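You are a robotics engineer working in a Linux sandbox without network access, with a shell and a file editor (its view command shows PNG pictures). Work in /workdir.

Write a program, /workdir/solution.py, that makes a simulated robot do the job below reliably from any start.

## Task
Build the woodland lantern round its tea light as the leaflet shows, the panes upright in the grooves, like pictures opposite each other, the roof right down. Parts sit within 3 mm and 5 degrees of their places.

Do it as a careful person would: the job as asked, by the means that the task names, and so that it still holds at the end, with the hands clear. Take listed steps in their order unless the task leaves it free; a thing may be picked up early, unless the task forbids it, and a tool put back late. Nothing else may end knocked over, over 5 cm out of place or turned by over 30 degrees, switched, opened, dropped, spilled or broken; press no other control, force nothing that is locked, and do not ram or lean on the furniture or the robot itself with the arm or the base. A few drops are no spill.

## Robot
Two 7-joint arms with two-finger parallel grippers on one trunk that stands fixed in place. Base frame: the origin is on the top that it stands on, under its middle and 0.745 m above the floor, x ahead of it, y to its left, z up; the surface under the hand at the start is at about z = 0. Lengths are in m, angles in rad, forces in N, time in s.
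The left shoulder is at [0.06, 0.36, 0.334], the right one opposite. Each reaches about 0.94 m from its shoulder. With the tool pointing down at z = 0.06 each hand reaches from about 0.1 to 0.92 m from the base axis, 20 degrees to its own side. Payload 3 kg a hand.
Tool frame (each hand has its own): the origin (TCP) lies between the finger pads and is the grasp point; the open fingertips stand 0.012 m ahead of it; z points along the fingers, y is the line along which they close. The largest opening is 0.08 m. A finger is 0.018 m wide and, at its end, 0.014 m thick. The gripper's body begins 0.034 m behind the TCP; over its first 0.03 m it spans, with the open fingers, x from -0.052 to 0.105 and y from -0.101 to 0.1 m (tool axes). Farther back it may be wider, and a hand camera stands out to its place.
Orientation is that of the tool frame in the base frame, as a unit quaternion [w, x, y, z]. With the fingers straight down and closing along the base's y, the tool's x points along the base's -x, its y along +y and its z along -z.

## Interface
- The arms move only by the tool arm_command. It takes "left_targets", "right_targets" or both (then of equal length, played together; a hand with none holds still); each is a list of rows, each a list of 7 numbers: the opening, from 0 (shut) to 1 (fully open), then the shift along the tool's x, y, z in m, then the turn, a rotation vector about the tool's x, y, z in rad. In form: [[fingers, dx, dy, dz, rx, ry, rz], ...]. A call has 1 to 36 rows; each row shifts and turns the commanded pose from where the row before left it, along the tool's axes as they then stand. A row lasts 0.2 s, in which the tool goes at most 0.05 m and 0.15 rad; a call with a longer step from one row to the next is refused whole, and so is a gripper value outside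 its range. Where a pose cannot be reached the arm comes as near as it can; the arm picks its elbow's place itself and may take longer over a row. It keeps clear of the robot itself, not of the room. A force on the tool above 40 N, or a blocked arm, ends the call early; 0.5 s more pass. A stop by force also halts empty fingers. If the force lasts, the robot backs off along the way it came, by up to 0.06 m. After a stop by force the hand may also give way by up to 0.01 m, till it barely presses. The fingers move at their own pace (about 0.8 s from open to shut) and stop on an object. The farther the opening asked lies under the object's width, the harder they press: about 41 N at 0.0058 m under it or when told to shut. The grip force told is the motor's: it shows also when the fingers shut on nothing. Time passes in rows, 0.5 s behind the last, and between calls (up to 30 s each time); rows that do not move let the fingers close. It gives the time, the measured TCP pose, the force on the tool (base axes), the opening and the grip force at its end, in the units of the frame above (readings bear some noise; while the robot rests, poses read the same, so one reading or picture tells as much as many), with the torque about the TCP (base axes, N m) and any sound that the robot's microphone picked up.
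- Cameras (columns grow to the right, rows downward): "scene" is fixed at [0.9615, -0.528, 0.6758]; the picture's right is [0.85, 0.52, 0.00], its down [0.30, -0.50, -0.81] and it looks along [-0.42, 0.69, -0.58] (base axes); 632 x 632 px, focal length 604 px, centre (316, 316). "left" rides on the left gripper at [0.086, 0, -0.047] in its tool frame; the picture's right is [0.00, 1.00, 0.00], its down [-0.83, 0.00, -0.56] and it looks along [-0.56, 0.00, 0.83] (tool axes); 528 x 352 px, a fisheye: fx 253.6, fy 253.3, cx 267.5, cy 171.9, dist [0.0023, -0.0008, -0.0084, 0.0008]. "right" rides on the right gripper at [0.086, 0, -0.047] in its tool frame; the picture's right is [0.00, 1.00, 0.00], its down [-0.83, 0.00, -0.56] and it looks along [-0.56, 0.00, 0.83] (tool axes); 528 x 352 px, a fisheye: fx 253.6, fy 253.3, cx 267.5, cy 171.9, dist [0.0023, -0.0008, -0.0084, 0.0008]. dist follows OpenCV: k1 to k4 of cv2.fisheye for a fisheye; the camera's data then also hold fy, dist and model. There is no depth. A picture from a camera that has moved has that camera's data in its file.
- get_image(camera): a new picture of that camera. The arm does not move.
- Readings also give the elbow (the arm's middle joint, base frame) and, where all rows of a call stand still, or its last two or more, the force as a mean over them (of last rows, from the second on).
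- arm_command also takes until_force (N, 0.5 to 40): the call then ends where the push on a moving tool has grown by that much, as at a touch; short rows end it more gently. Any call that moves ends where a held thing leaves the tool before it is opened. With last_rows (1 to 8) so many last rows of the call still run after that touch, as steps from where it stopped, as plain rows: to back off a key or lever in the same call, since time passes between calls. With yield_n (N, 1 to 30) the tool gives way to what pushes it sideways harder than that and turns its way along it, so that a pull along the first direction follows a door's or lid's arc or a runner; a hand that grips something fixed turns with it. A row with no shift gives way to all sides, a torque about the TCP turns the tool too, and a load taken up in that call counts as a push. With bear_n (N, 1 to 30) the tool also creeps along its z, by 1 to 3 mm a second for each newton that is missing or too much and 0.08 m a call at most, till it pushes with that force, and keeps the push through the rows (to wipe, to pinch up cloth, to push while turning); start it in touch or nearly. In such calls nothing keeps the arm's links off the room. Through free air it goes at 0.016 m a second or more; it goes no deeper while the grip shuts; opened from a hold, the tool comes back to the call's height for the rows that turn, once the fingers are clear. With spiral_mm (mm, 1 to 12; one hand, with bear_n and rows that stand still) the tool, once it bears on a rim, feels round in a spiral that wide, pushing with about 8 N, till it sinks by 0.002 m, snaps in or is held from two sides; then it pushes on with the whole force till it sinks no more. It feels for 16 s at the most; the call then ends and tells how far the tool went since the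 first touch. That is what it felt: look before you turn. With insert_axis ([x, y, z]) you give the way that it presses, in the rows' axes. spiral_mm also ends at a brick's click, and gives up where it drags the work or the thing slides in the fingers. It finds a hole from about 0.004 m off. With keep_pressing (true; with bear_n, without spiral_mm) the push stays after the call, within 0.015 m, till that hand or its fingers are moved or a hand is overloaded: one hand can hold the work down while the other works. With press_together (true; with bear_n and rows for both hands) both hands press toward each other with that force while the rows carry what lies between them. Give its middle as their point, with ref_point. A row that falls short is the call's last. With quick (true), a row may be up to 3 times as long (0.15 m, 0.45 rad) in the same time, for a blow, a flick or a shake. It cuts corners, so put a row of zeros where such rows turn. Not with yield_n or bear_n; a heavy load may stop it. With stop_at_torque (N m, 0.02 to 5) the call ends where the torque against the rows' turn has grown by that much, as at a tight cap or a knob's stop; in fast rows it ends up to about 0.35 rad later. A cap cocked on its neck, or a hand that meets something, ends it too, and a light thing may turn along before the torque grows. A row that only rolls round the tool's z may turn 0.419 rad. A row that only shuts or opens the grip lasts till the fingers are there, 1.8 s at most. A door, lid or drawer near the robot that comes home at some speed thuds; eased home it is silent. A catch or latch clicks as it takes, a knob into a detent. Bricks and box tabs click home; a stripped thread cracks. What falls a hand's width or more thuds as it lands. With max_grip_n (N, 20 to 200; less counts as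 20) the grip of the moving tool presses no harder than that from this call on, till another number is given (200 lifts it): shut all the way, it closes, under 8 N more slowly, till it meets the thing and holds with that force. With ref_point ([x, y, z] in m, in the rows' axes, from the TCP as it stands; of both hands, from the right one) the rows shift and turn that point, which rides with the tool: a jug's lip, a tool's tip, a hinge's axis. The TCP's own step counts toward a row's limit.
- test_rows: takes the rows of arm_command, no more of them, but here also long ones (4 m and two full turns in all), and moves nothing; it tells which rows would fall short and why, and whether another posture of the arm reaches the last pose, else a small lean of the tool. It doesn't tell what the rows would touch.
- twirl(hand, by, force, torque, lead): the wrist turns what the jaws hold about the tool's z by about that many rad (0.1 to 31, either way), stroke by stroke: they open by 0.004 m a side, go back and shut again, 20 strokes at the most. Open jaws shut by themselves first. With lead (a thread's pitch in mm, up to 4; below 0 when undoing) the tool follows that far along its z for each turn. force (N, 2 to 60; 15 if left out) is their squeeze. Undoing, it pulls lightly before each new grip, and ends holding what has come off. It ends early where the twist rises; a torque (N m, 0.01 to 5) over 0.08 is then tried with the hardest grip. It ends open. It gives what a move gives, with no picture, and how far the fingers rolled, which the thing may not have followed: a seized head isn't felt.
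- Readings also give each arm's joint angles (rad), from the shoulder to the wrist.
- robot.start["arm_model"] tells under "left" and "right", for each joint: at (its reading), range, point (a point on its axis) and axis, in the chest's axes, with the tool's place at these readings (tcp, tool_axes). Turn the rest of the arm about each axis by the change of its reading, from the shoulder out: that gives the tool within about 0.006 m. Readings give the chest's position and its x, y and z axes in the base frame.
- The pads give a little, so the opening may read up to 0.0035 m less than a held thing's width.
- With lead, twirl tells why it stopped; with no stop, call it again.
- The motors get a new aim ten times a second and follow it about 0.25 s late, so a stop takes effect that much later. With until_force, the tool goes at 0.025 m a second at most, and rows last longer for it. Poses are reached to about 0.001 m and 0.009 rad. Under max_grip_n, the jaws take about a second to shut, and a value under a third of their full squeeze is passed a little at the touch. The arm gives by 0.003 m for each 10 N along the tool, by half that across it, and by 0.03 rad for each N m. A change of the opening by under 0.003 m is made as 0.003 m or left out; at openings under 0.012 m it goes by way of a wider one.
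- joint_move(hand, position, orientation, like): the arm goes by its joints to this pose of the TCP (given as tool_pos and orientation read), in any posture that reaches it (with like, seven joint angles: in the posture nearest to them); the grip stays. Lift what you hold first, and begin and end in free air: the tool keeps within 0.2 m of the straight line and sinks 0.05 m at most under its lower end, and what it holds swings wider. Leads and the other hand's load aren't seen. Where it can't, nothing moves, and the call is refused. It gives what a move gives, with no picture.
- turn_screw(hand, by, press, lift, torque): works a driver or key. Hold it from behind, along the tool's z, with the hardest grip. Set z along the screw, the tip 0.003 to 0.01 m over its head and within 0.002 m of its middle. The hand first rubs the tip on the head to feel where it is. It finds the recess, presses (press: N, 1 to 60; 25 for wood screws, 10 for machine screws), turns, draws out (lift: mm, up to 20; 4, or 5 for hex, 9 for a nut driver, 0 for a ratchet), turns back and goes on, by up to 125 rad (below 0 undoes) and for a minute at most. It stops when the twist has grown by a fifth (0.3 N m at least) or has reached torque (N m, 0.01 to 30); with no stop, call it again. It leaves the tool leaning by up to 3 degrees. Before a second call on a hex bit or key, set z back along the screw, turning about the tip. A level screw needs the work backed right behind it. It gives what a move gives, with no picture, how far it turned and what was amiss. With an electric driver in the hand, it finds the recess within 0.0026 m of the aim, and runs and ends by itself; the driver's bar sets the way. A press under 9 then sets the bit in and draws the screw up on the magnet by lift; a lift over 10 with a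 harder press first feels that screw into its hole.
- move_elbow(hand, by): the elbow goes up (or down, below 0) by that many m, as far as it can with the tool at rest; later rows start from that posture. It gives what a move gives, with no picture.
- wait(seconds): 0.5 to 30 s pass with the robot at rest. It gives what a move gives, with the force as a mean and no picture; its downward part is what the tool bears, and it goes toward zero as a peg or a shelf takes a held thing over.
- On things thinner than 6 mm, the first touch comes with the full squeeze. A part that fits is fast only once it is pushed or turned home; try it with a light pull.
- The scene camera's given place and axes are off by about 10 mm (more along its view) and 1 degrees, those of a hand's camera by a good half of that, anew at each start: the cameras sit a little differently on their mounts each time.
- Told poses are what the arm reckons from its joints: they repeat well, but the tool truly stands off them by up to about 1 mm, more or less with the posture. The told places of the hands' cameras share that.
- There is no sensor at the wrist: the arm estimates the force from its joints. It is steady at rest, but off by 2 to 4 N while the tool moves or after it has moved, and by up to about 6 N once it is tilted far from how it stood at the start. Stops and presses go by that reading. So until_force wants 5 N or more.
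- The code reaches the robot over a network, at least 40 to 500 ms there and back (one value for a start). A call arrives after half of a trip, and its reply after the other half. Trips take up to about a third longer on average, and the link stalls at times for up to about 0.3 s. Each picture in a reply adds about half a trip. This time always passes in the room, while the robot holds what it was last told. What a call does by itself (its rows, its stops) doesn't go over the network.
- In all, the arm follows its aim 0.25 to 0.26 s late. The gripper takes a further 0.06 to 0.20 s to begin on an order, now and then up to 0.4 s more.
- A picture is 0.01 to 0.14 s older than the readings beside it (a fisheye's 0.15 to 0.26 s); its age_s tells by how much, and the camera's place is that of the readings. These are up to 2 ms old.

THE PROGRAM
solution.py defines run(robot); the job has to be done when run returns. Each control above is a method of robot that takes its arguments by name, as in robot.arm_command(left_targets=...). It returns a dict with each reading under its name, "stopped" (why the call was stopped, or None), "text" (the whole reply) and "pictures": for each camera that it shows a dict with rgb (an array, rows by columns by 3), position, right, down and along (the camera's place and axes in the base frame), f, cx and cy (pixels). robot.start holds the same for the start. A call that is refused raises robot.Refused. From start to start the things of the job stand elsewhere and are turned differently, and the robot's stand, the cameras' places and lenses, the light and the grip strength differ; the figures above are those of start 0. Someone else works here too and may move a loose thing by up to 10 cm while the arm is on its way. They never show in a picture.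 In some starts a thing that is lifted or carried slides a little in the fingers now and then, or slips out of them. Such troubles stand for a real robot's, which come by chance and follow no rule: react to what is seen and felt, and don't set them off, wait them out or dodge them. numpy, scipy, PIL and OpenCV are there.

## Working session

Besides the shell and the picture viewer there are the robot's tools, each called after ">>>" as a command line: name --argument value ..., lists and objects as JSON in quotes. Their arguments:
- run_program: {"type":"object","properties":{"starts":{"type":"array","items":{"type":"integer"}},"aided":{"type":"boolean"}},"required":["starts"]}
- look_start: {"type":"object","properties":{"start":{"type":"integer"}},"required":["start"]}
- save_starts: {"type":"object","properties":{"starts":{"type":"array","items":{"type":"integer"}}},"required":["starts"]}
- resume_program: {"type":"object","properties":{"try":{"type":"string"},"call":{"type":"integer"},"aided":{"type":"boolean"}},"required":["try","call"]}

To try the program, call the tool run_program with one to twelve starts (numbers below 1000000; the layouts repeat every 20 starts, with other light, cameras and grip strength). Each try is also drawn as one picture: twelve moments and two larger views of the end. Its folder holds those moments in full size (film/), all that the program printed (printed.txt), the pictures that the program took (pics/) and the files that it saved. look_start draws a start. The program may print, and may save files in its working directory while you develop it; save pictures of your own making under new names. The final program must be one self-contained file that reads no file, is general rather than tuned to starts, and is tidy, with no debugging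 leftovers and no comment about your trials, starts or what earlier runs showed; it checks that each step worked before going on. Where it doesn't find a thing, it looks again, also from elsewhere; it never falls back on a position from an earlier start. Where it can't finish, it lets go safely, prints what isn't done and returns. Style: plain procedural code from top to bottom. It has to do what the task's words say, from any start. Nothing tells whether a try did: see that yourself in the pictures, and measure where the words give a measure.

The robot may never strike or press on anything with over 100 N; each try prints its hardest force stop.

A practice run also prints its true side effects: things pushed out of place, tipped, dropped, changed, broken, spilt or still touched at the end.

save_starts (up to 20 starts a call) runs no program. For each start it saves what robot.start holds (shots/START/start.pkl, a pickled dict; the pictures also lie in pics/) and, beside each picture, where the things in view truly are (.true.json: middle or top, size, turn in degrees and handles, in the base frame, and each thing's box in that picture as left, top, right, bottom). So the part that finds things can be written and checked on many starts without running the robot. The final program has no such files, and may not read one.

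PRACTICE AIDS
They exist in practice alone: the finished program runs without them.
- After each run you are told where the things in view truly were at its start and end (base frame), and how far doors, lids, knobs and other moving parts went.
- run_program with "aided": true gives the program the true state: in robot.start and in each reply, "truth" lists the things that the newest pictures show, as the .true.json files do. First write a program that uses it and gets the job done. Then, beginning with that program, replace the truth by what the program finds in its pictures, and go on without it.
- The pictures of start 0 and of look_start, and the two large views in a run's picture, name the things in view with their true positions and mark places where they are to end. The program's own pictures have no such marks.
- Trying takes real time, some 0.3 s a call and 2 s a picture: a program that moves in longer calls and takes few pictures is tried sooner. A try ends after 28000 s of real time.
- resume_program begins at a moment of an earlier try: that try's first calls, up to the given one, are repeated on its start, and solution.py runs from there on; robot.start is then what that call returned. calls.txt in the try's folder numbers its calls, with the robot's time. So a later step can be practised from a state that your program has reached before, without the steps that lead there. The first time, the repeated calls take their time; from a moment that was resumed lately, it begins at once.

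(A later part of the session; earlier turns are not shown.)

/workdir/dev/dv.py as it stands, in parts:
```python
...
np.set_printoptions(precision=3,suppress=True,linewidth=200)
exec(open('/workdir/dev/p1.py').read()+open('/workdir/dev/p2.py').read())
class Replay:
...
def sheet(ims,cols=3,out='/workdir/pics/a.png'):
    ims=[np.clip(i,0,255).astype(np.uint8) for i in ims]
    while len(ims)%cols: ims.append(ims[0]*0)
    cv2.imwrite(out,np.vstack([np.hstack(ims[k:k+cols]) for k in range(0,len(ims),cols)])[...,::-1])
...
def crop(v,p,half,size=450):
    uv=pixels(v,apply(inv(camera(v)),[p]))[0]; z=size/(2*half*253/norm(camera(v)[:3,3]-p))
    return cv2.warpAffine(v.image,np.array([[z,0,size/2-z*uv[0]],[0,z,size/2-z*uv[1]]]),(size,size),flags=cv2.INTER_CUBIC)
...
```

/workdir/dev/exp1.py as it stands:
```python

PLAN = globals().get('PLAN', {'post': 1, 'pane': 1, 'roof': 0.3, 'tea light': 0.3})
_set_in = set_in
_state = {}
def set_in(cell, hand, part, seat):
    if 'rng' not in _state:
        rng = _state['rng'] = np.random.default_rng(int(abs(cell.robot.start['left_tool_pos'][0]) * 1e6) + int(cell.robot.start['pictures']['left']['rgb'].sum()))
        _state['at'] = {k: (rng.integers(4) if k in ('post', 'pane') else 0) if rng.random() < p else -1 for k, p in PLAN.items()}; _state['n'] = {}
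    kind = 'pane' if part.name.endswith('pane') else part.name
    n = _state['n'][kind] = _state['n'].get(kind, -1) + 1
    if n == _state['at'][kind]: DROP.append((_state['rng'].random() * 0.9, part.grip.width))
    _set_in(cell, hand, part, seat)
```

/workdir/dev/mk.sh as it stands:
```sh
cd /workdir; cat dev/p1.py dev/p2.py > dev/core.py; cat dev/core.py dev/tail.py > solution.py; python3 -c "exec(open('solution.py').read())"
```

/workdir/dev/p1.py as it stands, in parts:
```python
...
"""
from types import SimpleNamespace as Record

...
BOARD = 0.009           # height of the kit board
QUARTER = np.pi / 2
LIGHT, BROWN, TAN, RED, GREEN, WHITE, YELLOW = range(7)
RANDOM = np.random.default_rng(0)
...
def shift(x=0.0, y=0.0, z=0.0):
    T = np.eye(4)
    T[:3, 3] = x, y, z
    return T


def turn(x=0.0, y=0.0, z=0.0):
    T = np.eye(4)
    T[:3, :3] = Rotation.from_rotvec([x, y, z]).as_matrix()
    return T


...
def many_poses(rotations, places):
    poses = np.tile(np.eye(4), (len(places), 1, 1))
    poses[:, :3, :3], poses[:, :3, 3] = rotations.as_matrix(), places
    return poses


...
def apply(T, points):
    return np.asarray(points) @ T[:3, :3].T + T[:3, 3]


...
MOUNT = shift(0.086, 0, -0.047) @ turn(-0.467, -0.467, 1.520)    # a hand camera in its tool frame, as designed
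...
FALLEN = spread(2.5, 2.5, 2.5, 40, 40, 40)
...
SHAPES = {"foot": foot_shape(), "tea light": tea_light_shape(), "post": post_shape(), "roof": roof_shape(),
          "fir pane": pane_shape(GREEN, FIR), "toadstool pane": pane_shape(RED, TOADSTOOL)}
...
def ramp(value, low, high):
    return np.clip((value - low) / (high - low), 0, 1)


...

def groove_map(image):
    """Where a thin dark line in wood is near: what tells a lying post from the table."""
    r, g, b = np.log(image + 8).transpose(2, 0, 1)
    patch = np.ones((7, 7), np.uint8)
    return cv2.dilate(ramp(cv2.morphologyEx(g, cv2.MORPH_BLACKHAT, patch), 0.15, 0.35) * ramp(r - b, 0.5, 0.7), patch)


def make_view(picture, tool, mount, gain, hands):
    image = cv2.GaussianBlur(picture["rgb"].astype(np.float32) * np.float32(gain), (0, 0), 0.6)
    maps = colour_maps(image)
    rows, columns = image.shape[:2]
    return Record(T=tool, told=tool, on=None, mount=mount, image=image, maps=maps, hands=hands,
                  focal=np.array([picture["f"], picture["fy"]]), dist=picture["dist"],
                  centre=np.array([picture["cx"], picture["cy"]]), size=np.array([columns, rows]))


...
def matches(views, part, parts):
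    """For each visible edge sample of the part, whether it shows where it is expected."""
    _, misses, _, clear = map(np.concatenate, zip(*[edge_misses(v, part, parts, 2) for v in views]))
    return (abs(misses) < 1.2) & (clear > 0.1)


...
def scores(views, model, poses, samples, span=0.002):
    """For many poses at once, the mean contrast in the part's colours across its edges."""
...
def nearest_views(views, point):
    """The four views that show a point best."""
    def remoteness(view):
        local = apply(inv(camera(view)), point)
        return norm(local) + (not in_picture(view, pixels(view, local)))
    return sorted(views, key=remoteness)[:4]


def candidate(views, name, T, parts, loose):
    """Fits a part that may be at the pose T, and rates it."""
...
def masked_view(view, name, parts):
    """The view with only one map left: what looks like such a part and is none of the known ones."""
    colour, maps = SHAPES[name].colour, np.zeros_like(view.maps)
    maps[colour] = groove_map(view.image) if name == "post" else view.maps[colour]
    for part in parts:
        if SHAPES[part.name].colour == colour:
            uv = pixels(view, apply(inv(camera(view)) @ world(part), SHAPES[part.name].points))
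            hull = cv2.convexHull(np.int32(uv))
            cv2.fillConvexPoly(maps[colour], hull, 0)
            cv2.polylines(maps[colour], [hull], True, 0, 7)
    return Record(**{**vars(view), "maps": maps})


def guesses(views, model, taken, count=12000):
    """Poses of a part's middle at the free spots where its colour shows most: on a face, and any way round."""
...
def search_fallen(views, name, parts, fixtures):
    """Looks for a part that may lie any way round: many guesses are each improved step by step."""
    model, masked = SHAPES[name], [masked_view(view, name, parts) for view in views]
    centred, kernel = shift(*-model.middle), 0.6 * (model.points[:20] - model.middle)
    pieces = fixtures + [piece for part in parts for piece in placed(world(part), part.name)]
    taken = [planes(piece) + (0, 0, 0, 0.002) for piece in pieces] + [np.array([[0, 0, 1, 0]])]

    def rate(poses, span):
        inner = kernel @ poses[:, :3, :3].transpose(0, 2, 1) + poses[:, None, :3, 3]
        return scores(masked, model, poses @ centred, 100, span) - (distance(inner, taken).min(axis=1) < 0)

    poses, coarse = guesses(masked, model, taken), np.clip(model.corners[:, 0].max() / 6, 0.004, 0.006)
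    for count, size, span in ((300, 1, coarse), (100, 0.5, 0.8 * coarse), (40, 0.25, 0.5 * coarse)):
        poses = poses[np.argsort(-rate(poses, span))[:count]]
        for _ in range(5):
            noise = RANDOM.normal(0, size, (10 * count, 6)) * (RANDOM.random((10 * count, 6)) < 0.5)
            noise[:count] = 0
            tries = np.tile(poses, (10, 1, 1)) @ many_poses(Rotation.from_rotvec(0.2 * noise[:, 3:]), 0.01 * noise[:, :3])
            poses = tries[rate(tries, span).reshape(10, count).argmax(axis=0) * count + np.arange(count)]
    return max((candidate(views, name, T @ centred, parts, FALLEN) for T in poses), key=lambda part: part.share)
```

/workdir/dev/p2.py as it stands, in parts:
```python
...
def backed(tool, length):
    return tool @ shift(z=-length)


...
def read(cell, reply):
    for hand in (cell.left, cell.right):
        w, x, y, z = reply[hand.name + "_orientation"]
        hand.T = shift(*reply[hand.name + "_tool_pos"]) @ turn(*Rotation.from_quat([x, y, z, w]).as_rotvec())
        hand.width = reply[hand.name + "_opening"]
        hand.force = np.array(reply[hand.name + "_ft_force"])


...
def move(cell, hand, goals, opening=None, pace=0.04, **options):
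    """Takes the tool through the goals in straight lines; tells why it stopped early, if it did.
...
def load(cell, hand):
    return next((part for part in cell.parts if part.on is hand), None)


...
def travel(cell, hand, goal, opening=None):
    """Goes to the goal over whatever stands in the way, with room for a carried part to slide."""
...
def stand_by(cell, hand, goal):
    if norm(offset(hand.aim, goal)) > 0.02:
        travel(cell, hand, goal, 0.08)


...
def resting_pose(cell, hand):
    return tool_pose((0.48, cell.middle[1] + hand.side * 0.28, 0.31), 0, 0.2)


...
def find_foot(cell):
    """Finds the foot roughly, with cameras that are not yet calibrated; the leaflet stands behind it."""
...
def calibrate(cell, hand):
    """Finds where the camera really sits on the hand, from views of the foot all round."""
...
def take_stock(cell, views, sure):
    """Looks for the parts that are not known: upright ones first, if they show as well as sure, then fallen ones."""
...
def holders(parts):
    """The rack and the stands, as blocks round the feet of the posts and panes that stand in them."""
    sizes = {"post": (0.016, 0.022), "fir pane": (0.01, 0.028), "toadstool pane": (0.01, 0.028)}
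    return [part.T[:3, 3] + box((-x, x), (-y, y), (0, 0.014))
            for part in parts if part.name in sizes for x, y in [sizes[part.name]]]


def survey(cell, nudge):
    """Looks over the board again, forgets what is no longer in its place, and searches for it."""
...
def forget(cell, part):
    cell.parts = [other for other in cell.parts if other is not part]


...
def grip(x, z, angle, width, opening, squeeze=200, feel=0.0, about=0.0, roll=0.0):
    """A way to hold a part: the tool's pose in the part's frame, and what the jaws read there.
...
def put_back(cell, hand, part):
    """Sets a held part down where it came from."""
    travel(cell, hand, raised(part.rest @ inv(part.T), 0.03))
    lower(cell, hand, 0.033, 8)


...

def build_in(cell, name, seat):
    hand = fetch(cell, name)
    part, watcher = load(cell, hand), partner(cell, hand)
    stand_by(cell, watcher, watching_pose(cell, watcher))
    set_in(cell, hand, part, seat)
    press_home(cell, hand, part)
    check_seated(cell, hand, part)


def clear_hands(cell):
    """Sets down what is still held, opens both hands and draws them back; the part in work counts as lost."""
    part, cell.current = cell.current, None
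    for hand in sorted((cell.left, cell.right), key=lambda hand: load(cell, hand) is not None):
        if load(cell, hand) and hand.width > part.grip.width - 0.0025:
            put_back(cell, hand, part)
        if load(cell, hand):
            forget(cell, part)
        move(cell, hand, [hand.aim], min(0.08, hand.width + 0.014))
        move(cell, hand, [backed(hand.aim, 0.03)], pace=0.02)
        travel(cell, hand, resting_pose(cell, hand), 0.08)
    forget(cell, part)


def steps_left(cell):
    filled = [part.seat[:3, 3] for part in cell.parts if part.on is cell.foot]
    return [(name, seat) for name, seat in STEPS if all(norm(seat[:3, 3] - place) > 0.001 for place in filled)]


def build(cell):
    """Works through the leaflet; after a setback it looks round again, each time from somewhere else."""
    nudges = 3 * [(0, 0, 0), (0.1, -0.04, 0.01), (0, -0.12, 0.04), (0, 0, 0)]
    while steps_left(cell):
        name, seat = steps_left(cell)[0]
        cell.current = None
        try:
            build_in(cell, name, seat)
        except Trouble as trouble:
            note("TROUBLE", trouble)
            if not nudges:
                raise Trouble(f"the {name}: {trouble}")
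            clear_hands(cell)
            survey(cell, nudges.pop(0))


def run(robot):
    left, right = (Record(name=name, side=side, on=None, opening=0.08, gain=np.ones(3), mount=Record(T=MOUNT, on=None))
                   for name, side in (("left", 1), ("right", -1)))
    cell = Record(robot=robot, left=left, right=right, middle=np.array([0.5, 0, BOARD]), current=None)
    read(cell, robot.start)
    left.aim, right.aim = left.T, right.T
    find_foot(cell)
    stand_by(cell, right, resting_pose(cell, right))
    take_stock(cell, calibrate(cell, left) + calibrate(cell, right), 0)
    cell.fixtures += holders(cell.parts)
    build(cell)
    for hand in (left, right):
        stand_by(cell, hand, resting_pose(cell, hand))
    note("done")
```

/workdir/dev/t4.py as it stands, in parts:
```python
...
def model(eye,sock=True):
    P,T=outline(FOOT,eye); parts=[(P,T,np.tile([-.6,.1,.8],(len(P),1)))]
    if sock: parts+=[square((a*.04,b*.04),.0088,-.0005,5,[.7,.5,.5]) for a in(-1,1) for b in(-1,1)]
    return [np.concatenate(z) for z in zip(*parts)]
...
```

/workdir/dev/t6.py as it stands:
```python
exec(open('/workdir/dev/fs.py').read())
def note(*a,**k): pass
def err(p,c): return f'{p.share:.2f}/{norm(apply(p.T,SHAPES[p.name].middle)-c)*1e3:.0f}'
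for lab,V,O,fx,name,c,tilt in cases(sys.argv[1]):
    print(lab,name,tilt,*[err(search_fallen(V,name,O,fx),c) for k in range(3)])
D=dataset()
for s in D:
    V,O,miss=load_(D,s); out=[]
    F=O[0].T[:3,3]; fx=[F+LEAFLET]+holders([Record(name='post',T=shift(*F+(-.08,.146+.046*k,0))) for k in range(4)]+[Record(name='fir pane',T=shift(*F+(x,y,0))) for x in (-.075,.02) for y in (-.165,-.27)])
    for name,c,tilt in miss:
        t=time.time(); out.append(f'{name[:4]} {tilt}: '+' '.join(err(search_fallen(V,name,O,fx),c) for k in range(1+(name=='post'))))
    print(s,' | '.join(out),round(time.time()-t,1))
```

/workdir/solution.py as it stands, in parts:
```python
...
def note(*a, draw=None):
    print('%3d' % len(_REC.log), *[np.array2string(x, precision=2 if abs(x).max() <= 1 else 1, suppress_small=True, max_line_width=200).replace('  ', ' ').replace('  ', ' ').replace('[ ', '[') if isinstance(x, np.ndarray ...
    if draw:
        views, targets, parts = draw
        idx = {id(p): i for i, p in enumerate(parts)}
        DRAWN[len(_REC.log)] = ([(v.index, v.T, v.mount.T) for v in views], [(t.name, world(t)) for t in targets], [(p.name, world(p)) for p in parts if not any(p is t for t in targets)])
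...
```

View /workdir/pics/a.png

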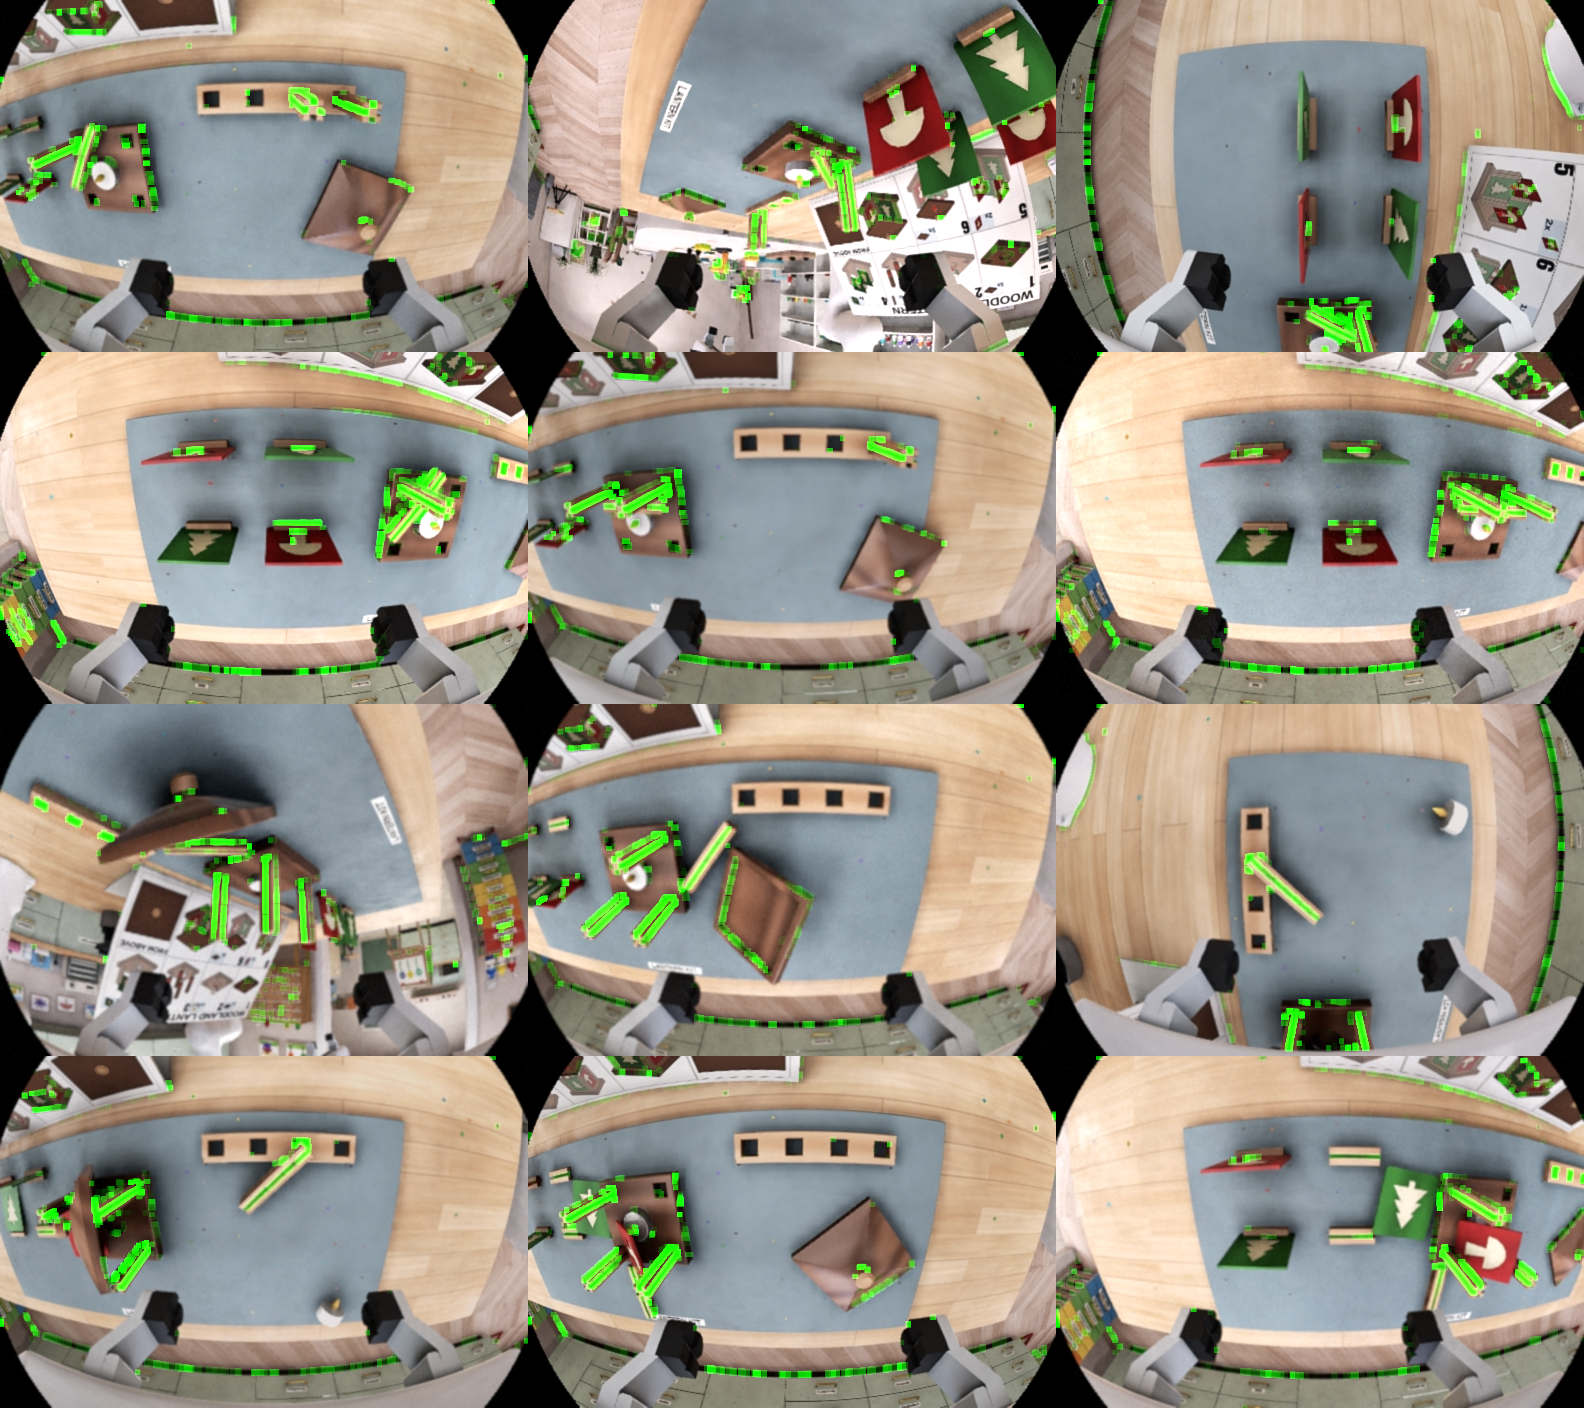

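```bash
cd /workdir && python3 - <<'EOF'
s=open('dev/p1.py').read()
a=s.index('def groove_map'); b=s.index('def make_view')
s=s[:a]+'''def groove_map(image):
    """Where a thin dark line in pale wood is near: what tells a lying post from the table."""
    patch = np.ones((5, 5), np.uint8)
    line, (r, g, b) = (np.log(each + 8).transpose(2, 0, 1) for each in (image, cv2.morphologyEx(image, cv2.MORPH_CLOSE, patch)))
    pale = ramp(r - g, 0.1, 0.2) * ramp(r - g, 0.7, 0.55) * ramp(g - b - 0.5 * (r - g), 0, 0.1)
    dark = ramp(g - line[1], 0.15, 0.35) * ramp(line[0] - line[1], 0, 0.1) * ramp(line[0] - line[1], 0.8, 0.6)
    return cv2.dilate(pale * dark, patch)


'''+s[b:]
open('dev/p1.py','w').write(s)
EOF
cat > dev/t9.py <<'EOF'
exec(open('/workdir/dev/fs.py').read())
C=pickle.load(open('dev/posts.pkl','rb'))
def err(p,c): return f'{p.share:.2f}/{norm(apply(p.T,SHAPES[p.name].middle)-c)*1e3:.0f}'
for lab,V,O,fx,name,c,tilt in C[int(sys.argv[1])::2]:
    t=time.time(); print(lab,tilt,*[err(search_fallen(V,name,O,fx),c) for k in range(3)],round((time.time()-t)/3,1),flush=True)
EOF
export OMP_NUM_THREADS=1; python3 dev/t9.py 0 & python3 dev/t9.py 1; wait
```

```text
016_start60:117 90 0.69/2 0.51/6 0.52/7 8.3
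016_start61:145 96 0.23/169 0.27/147 0.26/395 8.3
40 0 0.82/1 0.82/1 0.82/1 7.3
016_start63:145 90 0.64/2 0.64/2 0.63/2 8.1
43 90 0.60/1 0.60/3 0.60/0 7.2
41 90 0.75/2 0.75/2 0.74/2 6.4
45 80 0.69/2 0.73/1 0.70/2 6.5
44 0 0.91/1 0.90/1 0.90/1 6.9
47 0 0.82/2 0.81/1 0.83/2 7.4
46 90 0.60/3 0.59/3 0.59/3 7.0
48 90 0.66/2 0.67/2 0.67/2 7.0
49 90 0.48/2 0.50/3 0.50/1 7.1
50 90 0.86/2 0.84/2 0.86/1 7.2
51 90 0.71/2 0.72/2 0.71/2 7.2
```

```bash
cd /workdir && cat > dev/t8.py <<'EOF'
exec(open('/workdir/dev/fs.py').read())
C=pickle.load(open('dev/posts.pkl','rb'))
lab,V,O,fx,name,c,tilt=C[1]; model=SHAPES['post']; centred=shift(*-model.middle)
M=[masked_view(v,'post',O) for v in V]
best=[]
for yaw in np.arange(0,np.pi,.1):
  for pit in (-.1,.1):
    for roll in (0,.4,.8,1.2):
        T=shift(*c)@turn(z=yaw)@turn(y=QUARTER+pit)@turn(z=roll)@centred
        best.append((scores(M,model,T[None],100,.004)[0],T))
best.sort(key=lambda x:-x[0]); print([round(b[0],2) for b in best[:5]])
P=max((candidate(V,'post',T,O,FALLEN) for _,T in best[:20]),key=lambda p:p.share); print(P.share,apply(P.T,model.middle)-c,P.T[:3,:3],scores(M,model,P.T[None],100,.004))
p=search_fallen(V,name,O,fx); print(p.share,scores(M,model,p.T[None],100,.004))
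ims=[]
for v,m in zip(V,M):
    ims.append(crop(v,c,.09,300))
for v,m in zip(V,M):
    im=v.image.copy(); im[...,1]=np.clip(im[...,1]*(1-m.maps[TAN])+255*m.maps[TAN],0,255); m.image=im; ims.append(crop(m,c,.09,300))
sheet(ims,4)
EOF
python3 dev/t8.py
```

```text
[np.float64(0.04), np.float64(0.04), np.float64(0.04), np.float64(0.04), np.float64(0.03)]
0.6481481481481481 [-0.001 -0.    -0.   ] [[ 0.023 -1.    -0.   ]
 [ 0.116  0.002  0.993]
 [-0.993 -0.023  0.116]] [0.042]
0.23076923076923078 [0.056]
```

View /workdir/pics/a.png

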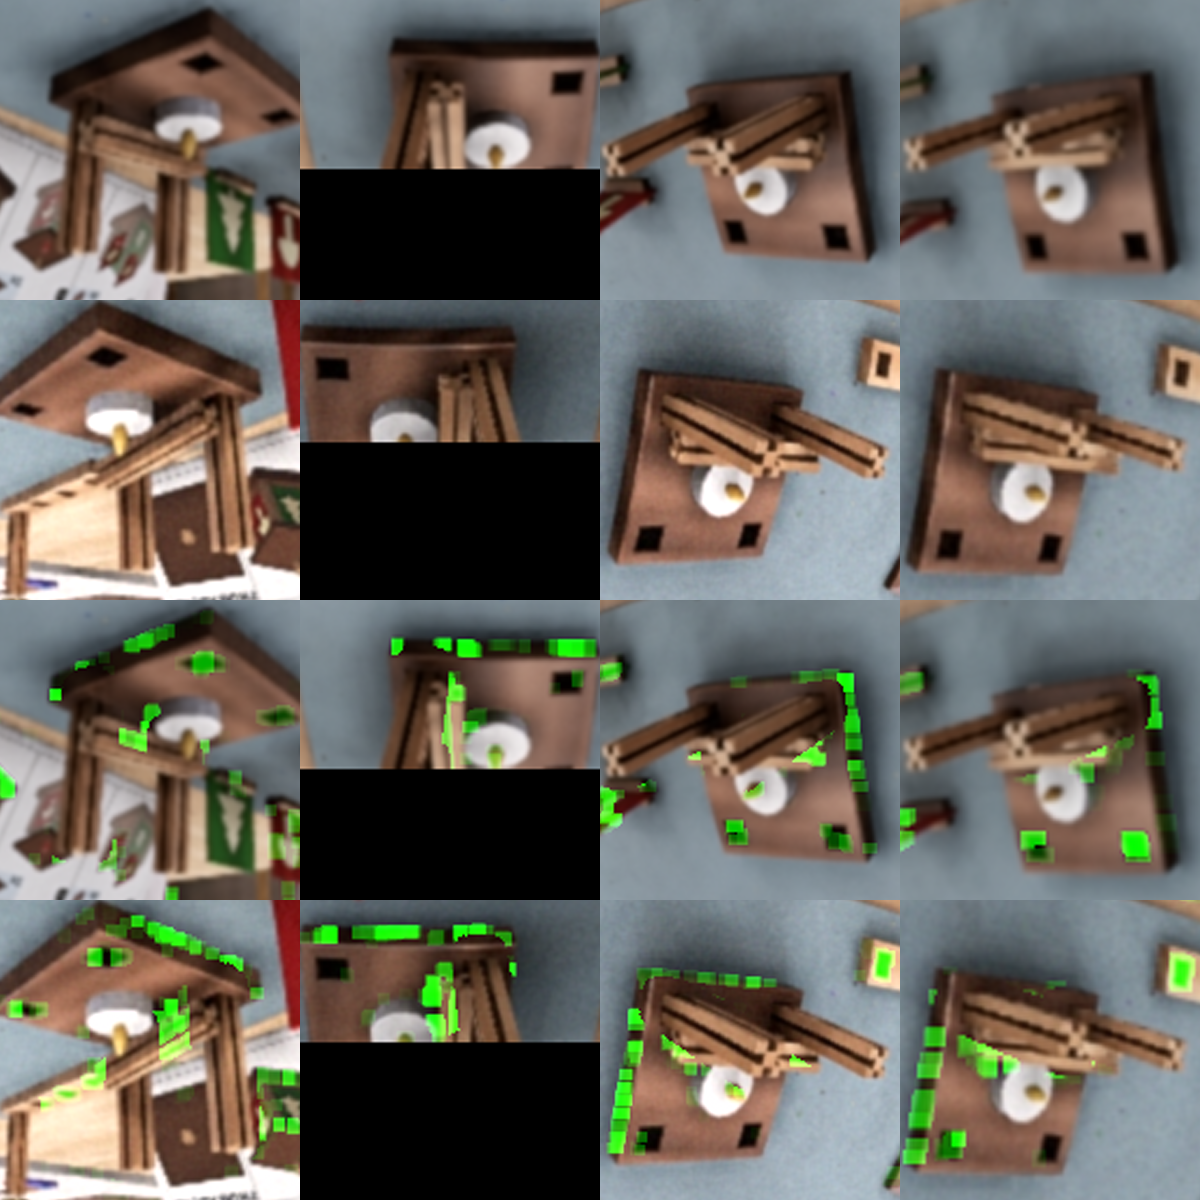

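```bash
cd /workdir && python3 - <<'EOF'
s=open('dev/p1.py').read()
s=s.replace('''        poses = poses[np.argsort(-rate(poses, span))[:count]]
        for _ in range(5):
            noise = RANDOM.normal(0, size, (10 * count, 6)) * (RANDOM.random((10 * count, 6)) < 0.5)
            noise[:count] = 0
            tries = np.tile(poses, (10, 1, 1)) @ many_poses(Rotation.from_rotvec(0.2 * noise[:, 3:]), 0.01 * noise[:, :3])
            poses = tries[rate(tries, span).reshape(10, count).argmax(axis=0) * count + np.arange(count)]
''','''        poses = poses[np.argsort(-rate(poses, span))]
        cells = np.round(np.c_[poses[:, :3, 3] / 0.008, abs(poses[:, :3, 2]) / 0.5])
        poses = poses[np.sort(np.unique(cells, axis=0, return_index=True)[1])[:count]]
        for _ in range(5):
            noise = RANDOM.normal(0, size, (10 * len(poses), 6)) * (RANDOM.random((10 * len(poses), 6)) < 0.5)
            noise[:len(poses)] = 0
            tries = np.tile(poses, (10, 1, 1)) @ many_poses(Rotation.from_rotvec(0.2 * noise[:, 3:]), 0.01 * noise[:, :3])
            poses = tries[rate(tries, span).reshape(10, -1).argmax(axis=0) * len(poses) + np.arange(len(poses))]
''')
s=s.replace("cv2.polylines(maps[colour], [hull], True, 0, 7)","cv2.polylines(maps[colour], [hull], True, 0, 4)")
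s=s.replace("((300, 1, coarse), (100, 0.5, 0.8 * coarse), (40, 0.25, 0.5 * coarse))","((400, 1, coarse), (150, 0.5, 0.8 * coarse), (60, 0.25, 0.5 * coarse))")
s=s.replace("[:800]]","[:1200]]")
open('dev/p1.py','w').write(s)
EOF
export OMP_NUM_THREADS=1; python3 dev/t9.py 0 & python3 dev/t9.py 1; wait
```

```text
016_start61:145 96 0.32/39 0.47/29 0.59/3 9.4
016_start60:117 90 0.69/1 0.66/4 0.64/2 9.6
40 0 0.81/1 0.81/1 0.80/1 8.9
016_start63:145 90 0.62/2 0.62/2 0.63/1 9.8
41 90 0.75/2 0.77/10 0.78/10 8.0
43 90 0.59/1 0.59/1 0.58/1 9.3
44 0 0.91/1 0.90/1 0.89/1 9.1
45 80 0.71/1 0.69/1 0.67/2 8.9
46 90 0.56/3 0.57/2 0.56/3 9.2
47 0 0.78/1 0.82/2 0.83/2 9.3
48 90 0.66/2 0.67/2 0.61/2 8.4
49 90 0.49/6 0.49/2 0.49/3 8.4
50 90 0.84/1 0.82/1 0.85/1 8.5
51 90 0.67/18 0.71/2 0.71/2 8.5
```

```bash
cd /workdir && cat > dev/t8.py <<'EOF'
exec(open('/workdir/dev/fs.py').read())
C=pickle.load(open('dev/posts.pkl','rb'))
model=SHAPES['post']; _c=candidate
for k in (4,13,1,11):
    lab,V,O,fx,name,c,tilt=C[k]; L=[]
    def candidate(*a):
        p=_c(*a); m=matches(nearest_views(V,apply(p.T,model.middle)),p,O); L.append((p.share,m.sum(),len(m),(apply(p.T,model.middle)-c)*1e3,p.T[:3,2])); return p
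    search_fallen(V,name,O,fx); search_fallen(V,name,O,fx)
    print(lab)
    for l in sorted(L,key=lambda l:-l[0])[:9]: print('  ',round(l[0],2),l[1],l[2],l[3].round(),l[4].round(2))
EOF
python3 dev/t8.py
```

```text
41
   0.77 226 368 [-0.  1.  5.] [0.85 0.5  0.15]
   0.74 303 410 [-1. -1.  2.] [-0.89 -0.45 -0.01]
   0.72 296 409 [-4. -3.  1.] [-0.89 -0.45 -0.01]
   0.71 297 418 [-0. -1.  1.] [-0.89 -0.45 -0.  ]
   0.7 299 426 [-3. -2.  2.] [0.89 0.45 0.01]
   0.69 294 426 [-3. -2.  2.] [0.89 0.46 0.01]
   0.67 288 431 [10.  4.  2.] [0.89 0.45 0.01]
   0.65 226 437 [-1.  5. 15.] [ 0.89  0.29 -0.34]
   0.64 208 382 [12.  5.  2.] [-0.89 -0.28  0.36]
51
   0.69 232 336 [-1. -0. -2.] [-1. -0. -0.]
   0.69 294 428 [-25.   2.  -1.] [-1.    0.03 -0.02]
   0.68 230 336 [-0. -0. -2.] [ 1.    0.02 -0.01]
   0.68 304 446 [-21.   3.  -0.] [ 1.   -0.01  0.  ]
   0.67 225 337 [-1. -0. -2.] [-1. -0. -0.]
   0.67 324 486 [-0.  1. -0.] [-1.    0.01 -0.  ]
   0.67 311 467 [-14.   2.  -0.] [ 1.   -0.01  0.01]
   0.66 326 493 [ 0.  4. -2.] [ 1.    0.06 -0.04]
   0.66 321 487 [ 0.  2. -1.] [-1.   -0.03  0.03]
016_start61:145
   0.65 90 170 [ 2. -1. -1.] [-0.    0.99  0.12]
   0.57 84 147 [ 2.  2. -1.] [ 0.   -0.99 -0.11]
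   0.39 75 191 [  2. -18.  -1.] [ 0.05  1.   -0.02]
   0.39 69 179 [  3.  -7. -11.] [ 0.01 -0.99 -0.14]
   0.37 75 203 [  1. -34.  -2.] [ 0.    1.   -0.02]
   0.35 79 227 [300. 351.  50.] [ 0.17 -0.98 -0.12]
   0.34 116 337 [  2. -59.  13.] [-0.01  0.01 -1.  ]
   0.34 67 198 [ 4. -4. -3.] [0.01 0.96 0.28]
   0.32 94 295 [260. 299.  80.] [ 0.07  1.   -0.05]
49
   0.51 266 520 [ 1. -0.  3.] [ 0.77 -0.63  0.09]
   0.49 254 514 [1. 0. 6.] [ 0.77 -0.64 -0.  ]
   0.48 246 510 [ 1. -1.  3.] [ 0.77 -0.63  0.08]
   0.45 232 520 [-18.  14.  -0.] [-0.77  0.64 -0.01]
   0.44 234 530 [4. 2. 2.] [ 0.77 -0.64 -0.01]
   0.43 231 533 [-5.  5.  1.] [-0.77  0.63 -0.11]
   0.42 254 526 [1. 0. 6.] [-0.77  0.64 -0.  ]
   0.42 248 518 [ 1. -0.  3.] [ 0.77 -0.63  0.09]
   0.42 242 518 [1. 0. 3.] [ 0.77 -0.63  0.08]
```

```bash
cd /workdir && python3 - <<'EOF'
s=open('dev/p1.py').read()
s=s.replace('''    return max((candidate(views, name, T @ centred, parts, FALLEN) for T in poses), key=lambda part: part.share)''','''    found = [candidate(views, name, T @ centred, parts, FALLEN) for T in poses]
    return max(found, key=lambda part: (matches(views, part, parts) - 0.3).sum())''')
open('dev/p1.py','w').write(s)
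EOF
export OMP_NUM_THREADS=1; (python3 dev/t9.py 0;python3 dev/t9.py 1) & timeout 550 python3 dev/t6.py 016 > /tmp/t6.txt; wait; cat /tmp/t6.txt
```

```text
016_start60:117 90 0.68/2 0.66/4 0.64/2 10.8
016_start63:145 90 0.62/2 0.62/2 0.63/1 11.4
41 90 0.75/2 0.71/4 0.64/13 10.0
44 0 0.87/0 0.90/1 0.88/1 10.4
46 90 0.56/3 0.57/2 0.56/3 11.3
48 90 0.66/2 0.67/2 0.59/3 10.3
50 90 0.79/1 0.80/1 0.81/2 10.0
016_start61:145 96 0.32/39 0.47/29 0.59/3 10.6
40 0 0.81/1 0.81/1 0.79/1 9.0
43 90 0.59/1 0.59/1 0.58/1 9.5
45 80 0.68/2 0.69/1 0.67/2 8.8
47 0 0.77/1 0.82/2 0.83/2 9.5
49 90 0.48/2 0.46/4 0.44/4 9.0
51 90 0.67/18 0.71/2 0.71/2 9.1
```

```bash
cd /workdir && python3 - <<'EOF'
s=open('dev/p1.py').read()
s=s.replace('''    found = [candidate(views, name, T @ centred, parts, FALLEN) for T in poses]
    return max(found, key=lambda part: (matches(views, part, parts) - 0.3).sum())''','''    best = likeliest(poses @ centred)
    return likeliest([best.T @ shift(z=z) for z in np.linspace(-0.04, 0.04, 21)])''')
s=s.replace('''    poses, coarse = guesses(''','''    def likeliest(poses):
        found = [candidate(views, name, T, parts, FALLEN) for T in poses]
        return max(found, key=lambda part: (matches(views, part, parts) - 0.3).sum())

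    poses, coarse = guesses(''')
open('dev/p1.py','w').write(s)
s=open('dev/t6.py').read()
s=s.replace("for k in range(3)])","for k in range(2)],flush=True)").replace("round(time.time()-t,1))","round(time.time()-t,1),flush=True)").replace("for name,c,tilt in miss:\n","for name,c,tilt in miss:\n        if name=='post': continue\n")
open('dev/t6.py','w').write(s)
EOF
export OMP_NUM_THREADS=1; (python3 dev/t9.py 0;python3 dev/t9.py 1) > /tmp/t9.txt & timeout 1500 python3 dev/t6.py 016 > /tmp/t6.txt; wait; cat /tmp/t9.txt /tmp/t6.txt
```

```text
016_start60:117 90 0.71/1 0.70/1 0.70/2 11.2
016_start63:145 90 0.59/2 0.58/2 0.59/1 11.4
41 90 0.74/2 0.70/4 0.68/2 9.4
44 0 0.90/1 0.90/1 0.89/1 9.9
46 90 0.54/3 0.57/2 0.57/3 10.0
48 90 0.66/2 0.66/2 0.63/2 9.6
50 90 0.84/1 0.86/1 0.81/1 10.6
016_start61:145 96 0.67/1 0.58/1 0.62/2 10.9
40 0 0.80/1 0.80/1 0.81/1 10.1
43 90 0.60/1 0.60/1 0.58/1 10.5
45 80 0.68/1 0.69/1 0.68/2 9.2
47 0 0.81/2 0.83/2 0.83/2 10.1
49 90 0.42/4 0.51/2 0.50/4 9.7
51 90 0.67/1 0.67/1 0.67/1 9.6
016_start60:117 post 90 0.71/1 0.70/1
016_start61:145 post 96 0.62/2 0.31/10
016_start62:307 toadstool pane 83 0.94/1 0.94/1
016_start63:145 post 90 0.58/2 0.57/2
016_start63:271 fir pane 90 0.95/1 0.95/1
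40 fir  82: 0.93/1 | toad 104: 1.00/2 | roof 7: 0.67/1 8.9
41 tea  15: 0.72/2 | toad 90: 0.85/2 | fir  15: 0.72/2 | roof 140: 0.75/0 8.1
43 toad 89: 0.93/1 | fir  82: 0.43/0 | roof 5: 0.84/1 9.5
44 tea  0: 0.90/1 | fir  6: 0.77/2 | toad 90: 0.75/1 9.7
45 tea  90: 0.49/11 | toad 90: 0.86/2 | fir  98: 0.89/1 | roof 54: 0.67/1 7.5
46 fir  6: 0.72/1 | toad 92: 0.96/1 | roof 0: 0.87/1 8.9
47 fir  164: 0.73/1 | toad 6: 0.62/1 10.1
48 tea  0: 0.83/2 | toad 0: 0.82/2 | fir  90: 0.83/2 9.5
49 fir  167: 0.59/1 | toad 5: 0.52/1 | fir  0: 0.59/84 | roof 140: 0.80/0 8.4
50 fir  90: 0.80/0 | toad 0: 0.96/1 | roof 140: 0.71/2 8.4
51 fir  87: 0.88/2 | toad 50: 0.89/1 | roof 0: 0.92/1 8.0
```

```bash
cd /workdir && python3 - <<'EOF'
s=open('dev/p2.py').read()
a=s.index('def clear_hands'); b=s.index('def steps_left')
s=s[:a]+'''def clear_hands(cell):
    """Sets down what is still held, opens both hands and draws them back; the part in work counts as lost."""
    for hand in sorted((cell.left, cell.right), key=lambda hand: load(cell, hand) is not None):
        part = load(cell, hand)
        if part and hand.width > part.grip.width - 0.0025:
            put_back(cell, hand, part)
        forget(cell, part)
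        move(cell, hand, [hand.aim], min(0.08, hand.width + 0.014))
        move(cell, hand, [backed(hand.aim, 0.03)], pace=0.02)
        travel(cell, hand, resting_pose(cell, hand), 0.08)
    forget(cell, cell.current)


'''+s[b:]
a=s.index('def build(cell)')
s=s[:a]+'''def build(cell):
    """Works through the leaflet; after a setback it looks round again, each time from somewhere else."""
    setback = None
    for nudge in 4 * [(0, 0, 0), (0, 0, 0), (0.1, -0.04, 0.01), (0, -0.12, 0.04)]:
        try:
            if setback:
                clear_hands(cell)
                survey(cell, nudge)
            while steps_left(cell):
                build_in(cell, *steps_left(cell)[0])
            return
        except Trouble as trouble:
            note("TROUBLE", trouble)
            setback = trouble
    raise setback


def run(robot):
    left, right = (Record(name=name, side=side, on=None, opening=0.08, gain=np.ones(3), mount=Record(T=MOUNT, on=None))
                   for name, side in (("left", 1), ("right", -1)))
    cell = Record(robot=robot, left=left, right=right, middle=np.array([0.5, 0, BOARD]),
                  foot=None, parts=[], fixtures=[], current=None)
    read(cell, robot.start)
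    left.aim, right.aim = left.T, right.T
    try:
        find_foot(cell)
        stand_by(cell, right, resting_pose(cell, right))
        take_stock(cell, calibrate(cell, left) + calibrate(cell, right), 0)
        cell.fixtures += holders(cell.parts)
        build(cell)
        for hand in (left, right):
            stand_by(cell, hand, resting_pose(cell, hand))
        note("done")
    except (Trouble, robot.Refused) as trouble:
        print(f"Stopped: {trouble}. Not built in: {', '.join(name for name, _ in steps_left(cell)) or 'nothing'}.")
        if cell.foot:
            with suppress(Trouble, robot.Refused):
                clear_hands(cell)
'''
s=s.replace('''def build_in(cell, name, seat):
    hand = fetch''','''def build_in(cell, name, seat):
    cell.current = None
    hand = fetch''')
open('dev/p2.py','w').write(s)
s=open('dev/p1.py').read()
s=s.replace("from types import","from contextlib import suppress\nfrom types import")
open('dev/p1.py','w').write(s)
EOF
sh dev/mk.sh && cat dev/exp1.py >> solution.py
```

```text
(no output)
```

>>> run_program --starts '[60,61,63]' --aided true

```text
start 60: the program ran to its end; ended at 718 s after 432 calls; force stops 0; side effects: none; picture: runs/017_start60/film.png
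truly, at the start (base frame, m): electric tea light middle [0.667, 0.159, 0.028], turned 166.0 degrees; grooved post middle [0.41, 0.196, 0.059], turned 90.0 degrees; grooved post middle [0.41, 0.242, 0.059], turned 90.0 degrees; grooved post middle [0.41, 0.288, 0.059], turned 90.0 degrees; grooved post middle [0.41, 0.334, 0.059], turned 90.0 degrees; fir pane middle [0.415, -0.115, 0.05], turned 90.0 degrees; toadstool pane middle [0.415, -0.22, 0.05], turned 90.0 degrees; toadstool pane middle [0.51, -0.115, 0.05], turned 90.0 degrees; fir pane middle [0.51, -0.22, 0.05], turned 90.0 degrees; lantern roof middle [0.555, 0.374, 0.036], turned 161.0 degrees; lantern foot middle [0.49, 0.05, 0.019], turned 90.0 degrees; lantern kit board middle [0.525, 0.05, 0.012], turned 90.0 degrees
truly, at the end (base frame, m): grooved post middle [0.45, 0.01, 0.065], turned -179.0 degrees; grooved post middle [0.449, 0.09, 0.065], turned -179.0 degrees; grooved post middle [0.531, 0.011, 0.065], turned -89.0 degrees; grooved post middle [0.529, 0.092, 0.065], turned 91.0 degrees; toadstool pane middle [0.489, 0.091, 0.07], turned 1.0 degrees; toadstool pane middle [0.491, 0.011, 0.07], turned -179.0 degrees; fir pane middle [0.53, 0.052, 0.07], turned 91.0 degrees; lantern roof middle [0.489, 0.051, 0.135], turned -179.0 degrees; lantern foot middle [0.49, 0.051, 0.019], turned 91.0 degrees; lantern kit board middle [0.525, 0.05, 0.012], turned 90.0 degrees; lantern leaflet middle [0.231, 0.014, 0.133], turned 87.0 degrees
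429   gauge [0.59 0.98 0.76 0.48] seat [-0.3 0. -0.2 -0.4 1.1 3.1]
431 done
 calls 431 cpu 107

start 61: the program ran to its end; ended at 683 s after 429 calls; force stops 0; side effects: none; picture: runs/017_start61/film.png
truly, at the start (base frame, m): electric tea light middle [0.61, 0.152, 0.028], turned -55.0 degrees; grooved post middle [0.41, 0.196, 0.059], turned 90.0 degrees; grooved post middle [0.41, 0.242, 0.059], turned 90.0 degrees; grooved post middle [0.41, 0.288, 0.059], turned 90.0 degrees; grooved post middle [0.41, 0.334, 0.059], turned 90.0 degrees; fir pane middle [0.415, -0.115, 0.05], turned 90.0 degrees; toadstool pane middle [0.415, -0.22, 0.05], turned 90.0 degrees; toadstool pane middle [0.51, -0.115, 0.05], turned 90.0 degrees; fir pane middle [0.51, -0.22, 0.05], turned 90.0 degrees; lantern roof middle [0.569, 0.382, 0.036], turned 71.0 degrees; lantern foot middle [0.49, 0.05, 0.019], turned 90.0 degrees; lantern kit board middle [0.525, 0.05, 0.012], turned 90.0 degrees
truly, at the end (base frame, m): grooved post middle [0.449, 0.01, 0.065], turned -179.0 degrees; grooved post middle [0.449, 0.089, 0.065], turned -180.0 degrees; grooved post middle [0.529, 0.01, 0.065], turned -180.0 degrees; grooved post middle [0.529, 0.09, 0.065], turned 90.0 degrees; toadstool pane middle [0.489, 0.09, 0.07], turned 0.0 degrees; toadstool pane middle [0.489, 0.01, 0.07], turned 0.0 degrees; fir pane middle [0.529, 0.05, 0.07], turned 90.0 degrees; lantern roof middle [0.489, 0.049, 0.135], turned 90.0 degrees; lantern foot middle [0.489, 0.05, 0.019], turned 90.0 degrees; lantern kit board middle [0.525, 0.05, 0.012], turned 90.0 degrees; lantern leaflet middle [0.238, 0.039, 0.133], turned 85.0 degrees
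427   off aim left [3.3 1.2 1.6 9. 4.3 -9.1] [-0.9 -1.3 -3.2]
428 done
 calls 428 cpu 114

start 63: the program ran to its end; ended at 1393 s after 656 calls; force stops 0; side effects: none; picture: runs/017_start63/film.png
truly, at the start (base frame, m): electric tea light middle [0.578, 0.217, 0.028], turned 100.0 degrees; grooved post middle [0.36, 0.196, 0.059], turned 90.0 degrees; grooved post middle [0.36, 0.242, 0.059], turned 90.0 degrees; grooved post middle [0.36, 0.288, 0.059], turned 90.0 degrees; grooved post middle [0.36, 0.334, 0.059], turned 90.0 degrees; fir pane middle [0.365, -0.115, 0.05], turned 90.0 degrees; toadstool pane middle [0.365, -0.22, 0.05], turned 90.0 degrees; toadstool pane middle [0.46, -0.115, 0.05], turned 90.0 degrees; fir pane middle [0.46, -0.22, 0.05], turned 90.0 degrees; lantern roof middle [0.45, 0.328, 0.036], turned -77.0 degrees; lantern foot middle [0.44, 0.05, 0.019], turned 90.0 degrees; lantern kit board middle [0.475, 0.05, 0.012], turned 90.0 degrees; lantern leaflet middle [0.189, -0.027, 0.133], turned 95.0 degrees
truly, at the end (base frame, m): electric tea light middle [0.441, 0.049, 0.041], turned 99.0 degrees; grooved post middle [0.397, 0.01, 0.066], turned -180.0 degrees; grooved post middle [0.398, 0.09, 0.066], turned -180.0 degrees; grooved post middle [0.483, 0.01, 0.065], turned 180.0 degrees; grooved post middle [0.482, 0.09, 0.065], turned 90.0 degrees; fir pane middle [0.397, 0.05, 0.071], turned 89.0 degrees; toadstool pane middle [0.365, -0.22, 0.05], turned 90.0 degrees; toadstool pane middle [0.44, 0.011, 0.074], turned 2.0 degrees; fir pane middle [0.483, 0.05, 0.07], turned 91.0 degrees; lantern roof middle [0.45, 0.328, 0.036], turned -77.0 degrees; lantern foot middle [0.44, 0.05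, 0.019], turned 90.0 degrees; lantern kit board middle [0.475, 0.05, 0.012], turned 90.0 degrees; lantern leaflet middle [0.189, -0.027, 0.133], turned 95.0 degrees
649 TROUBLE it was not found
Stopped: it was not found. Not built in: tea light, post, post, post, fir pane, toadstool pane, toadstool pane, roof.
 calls 655 cpu 349
```

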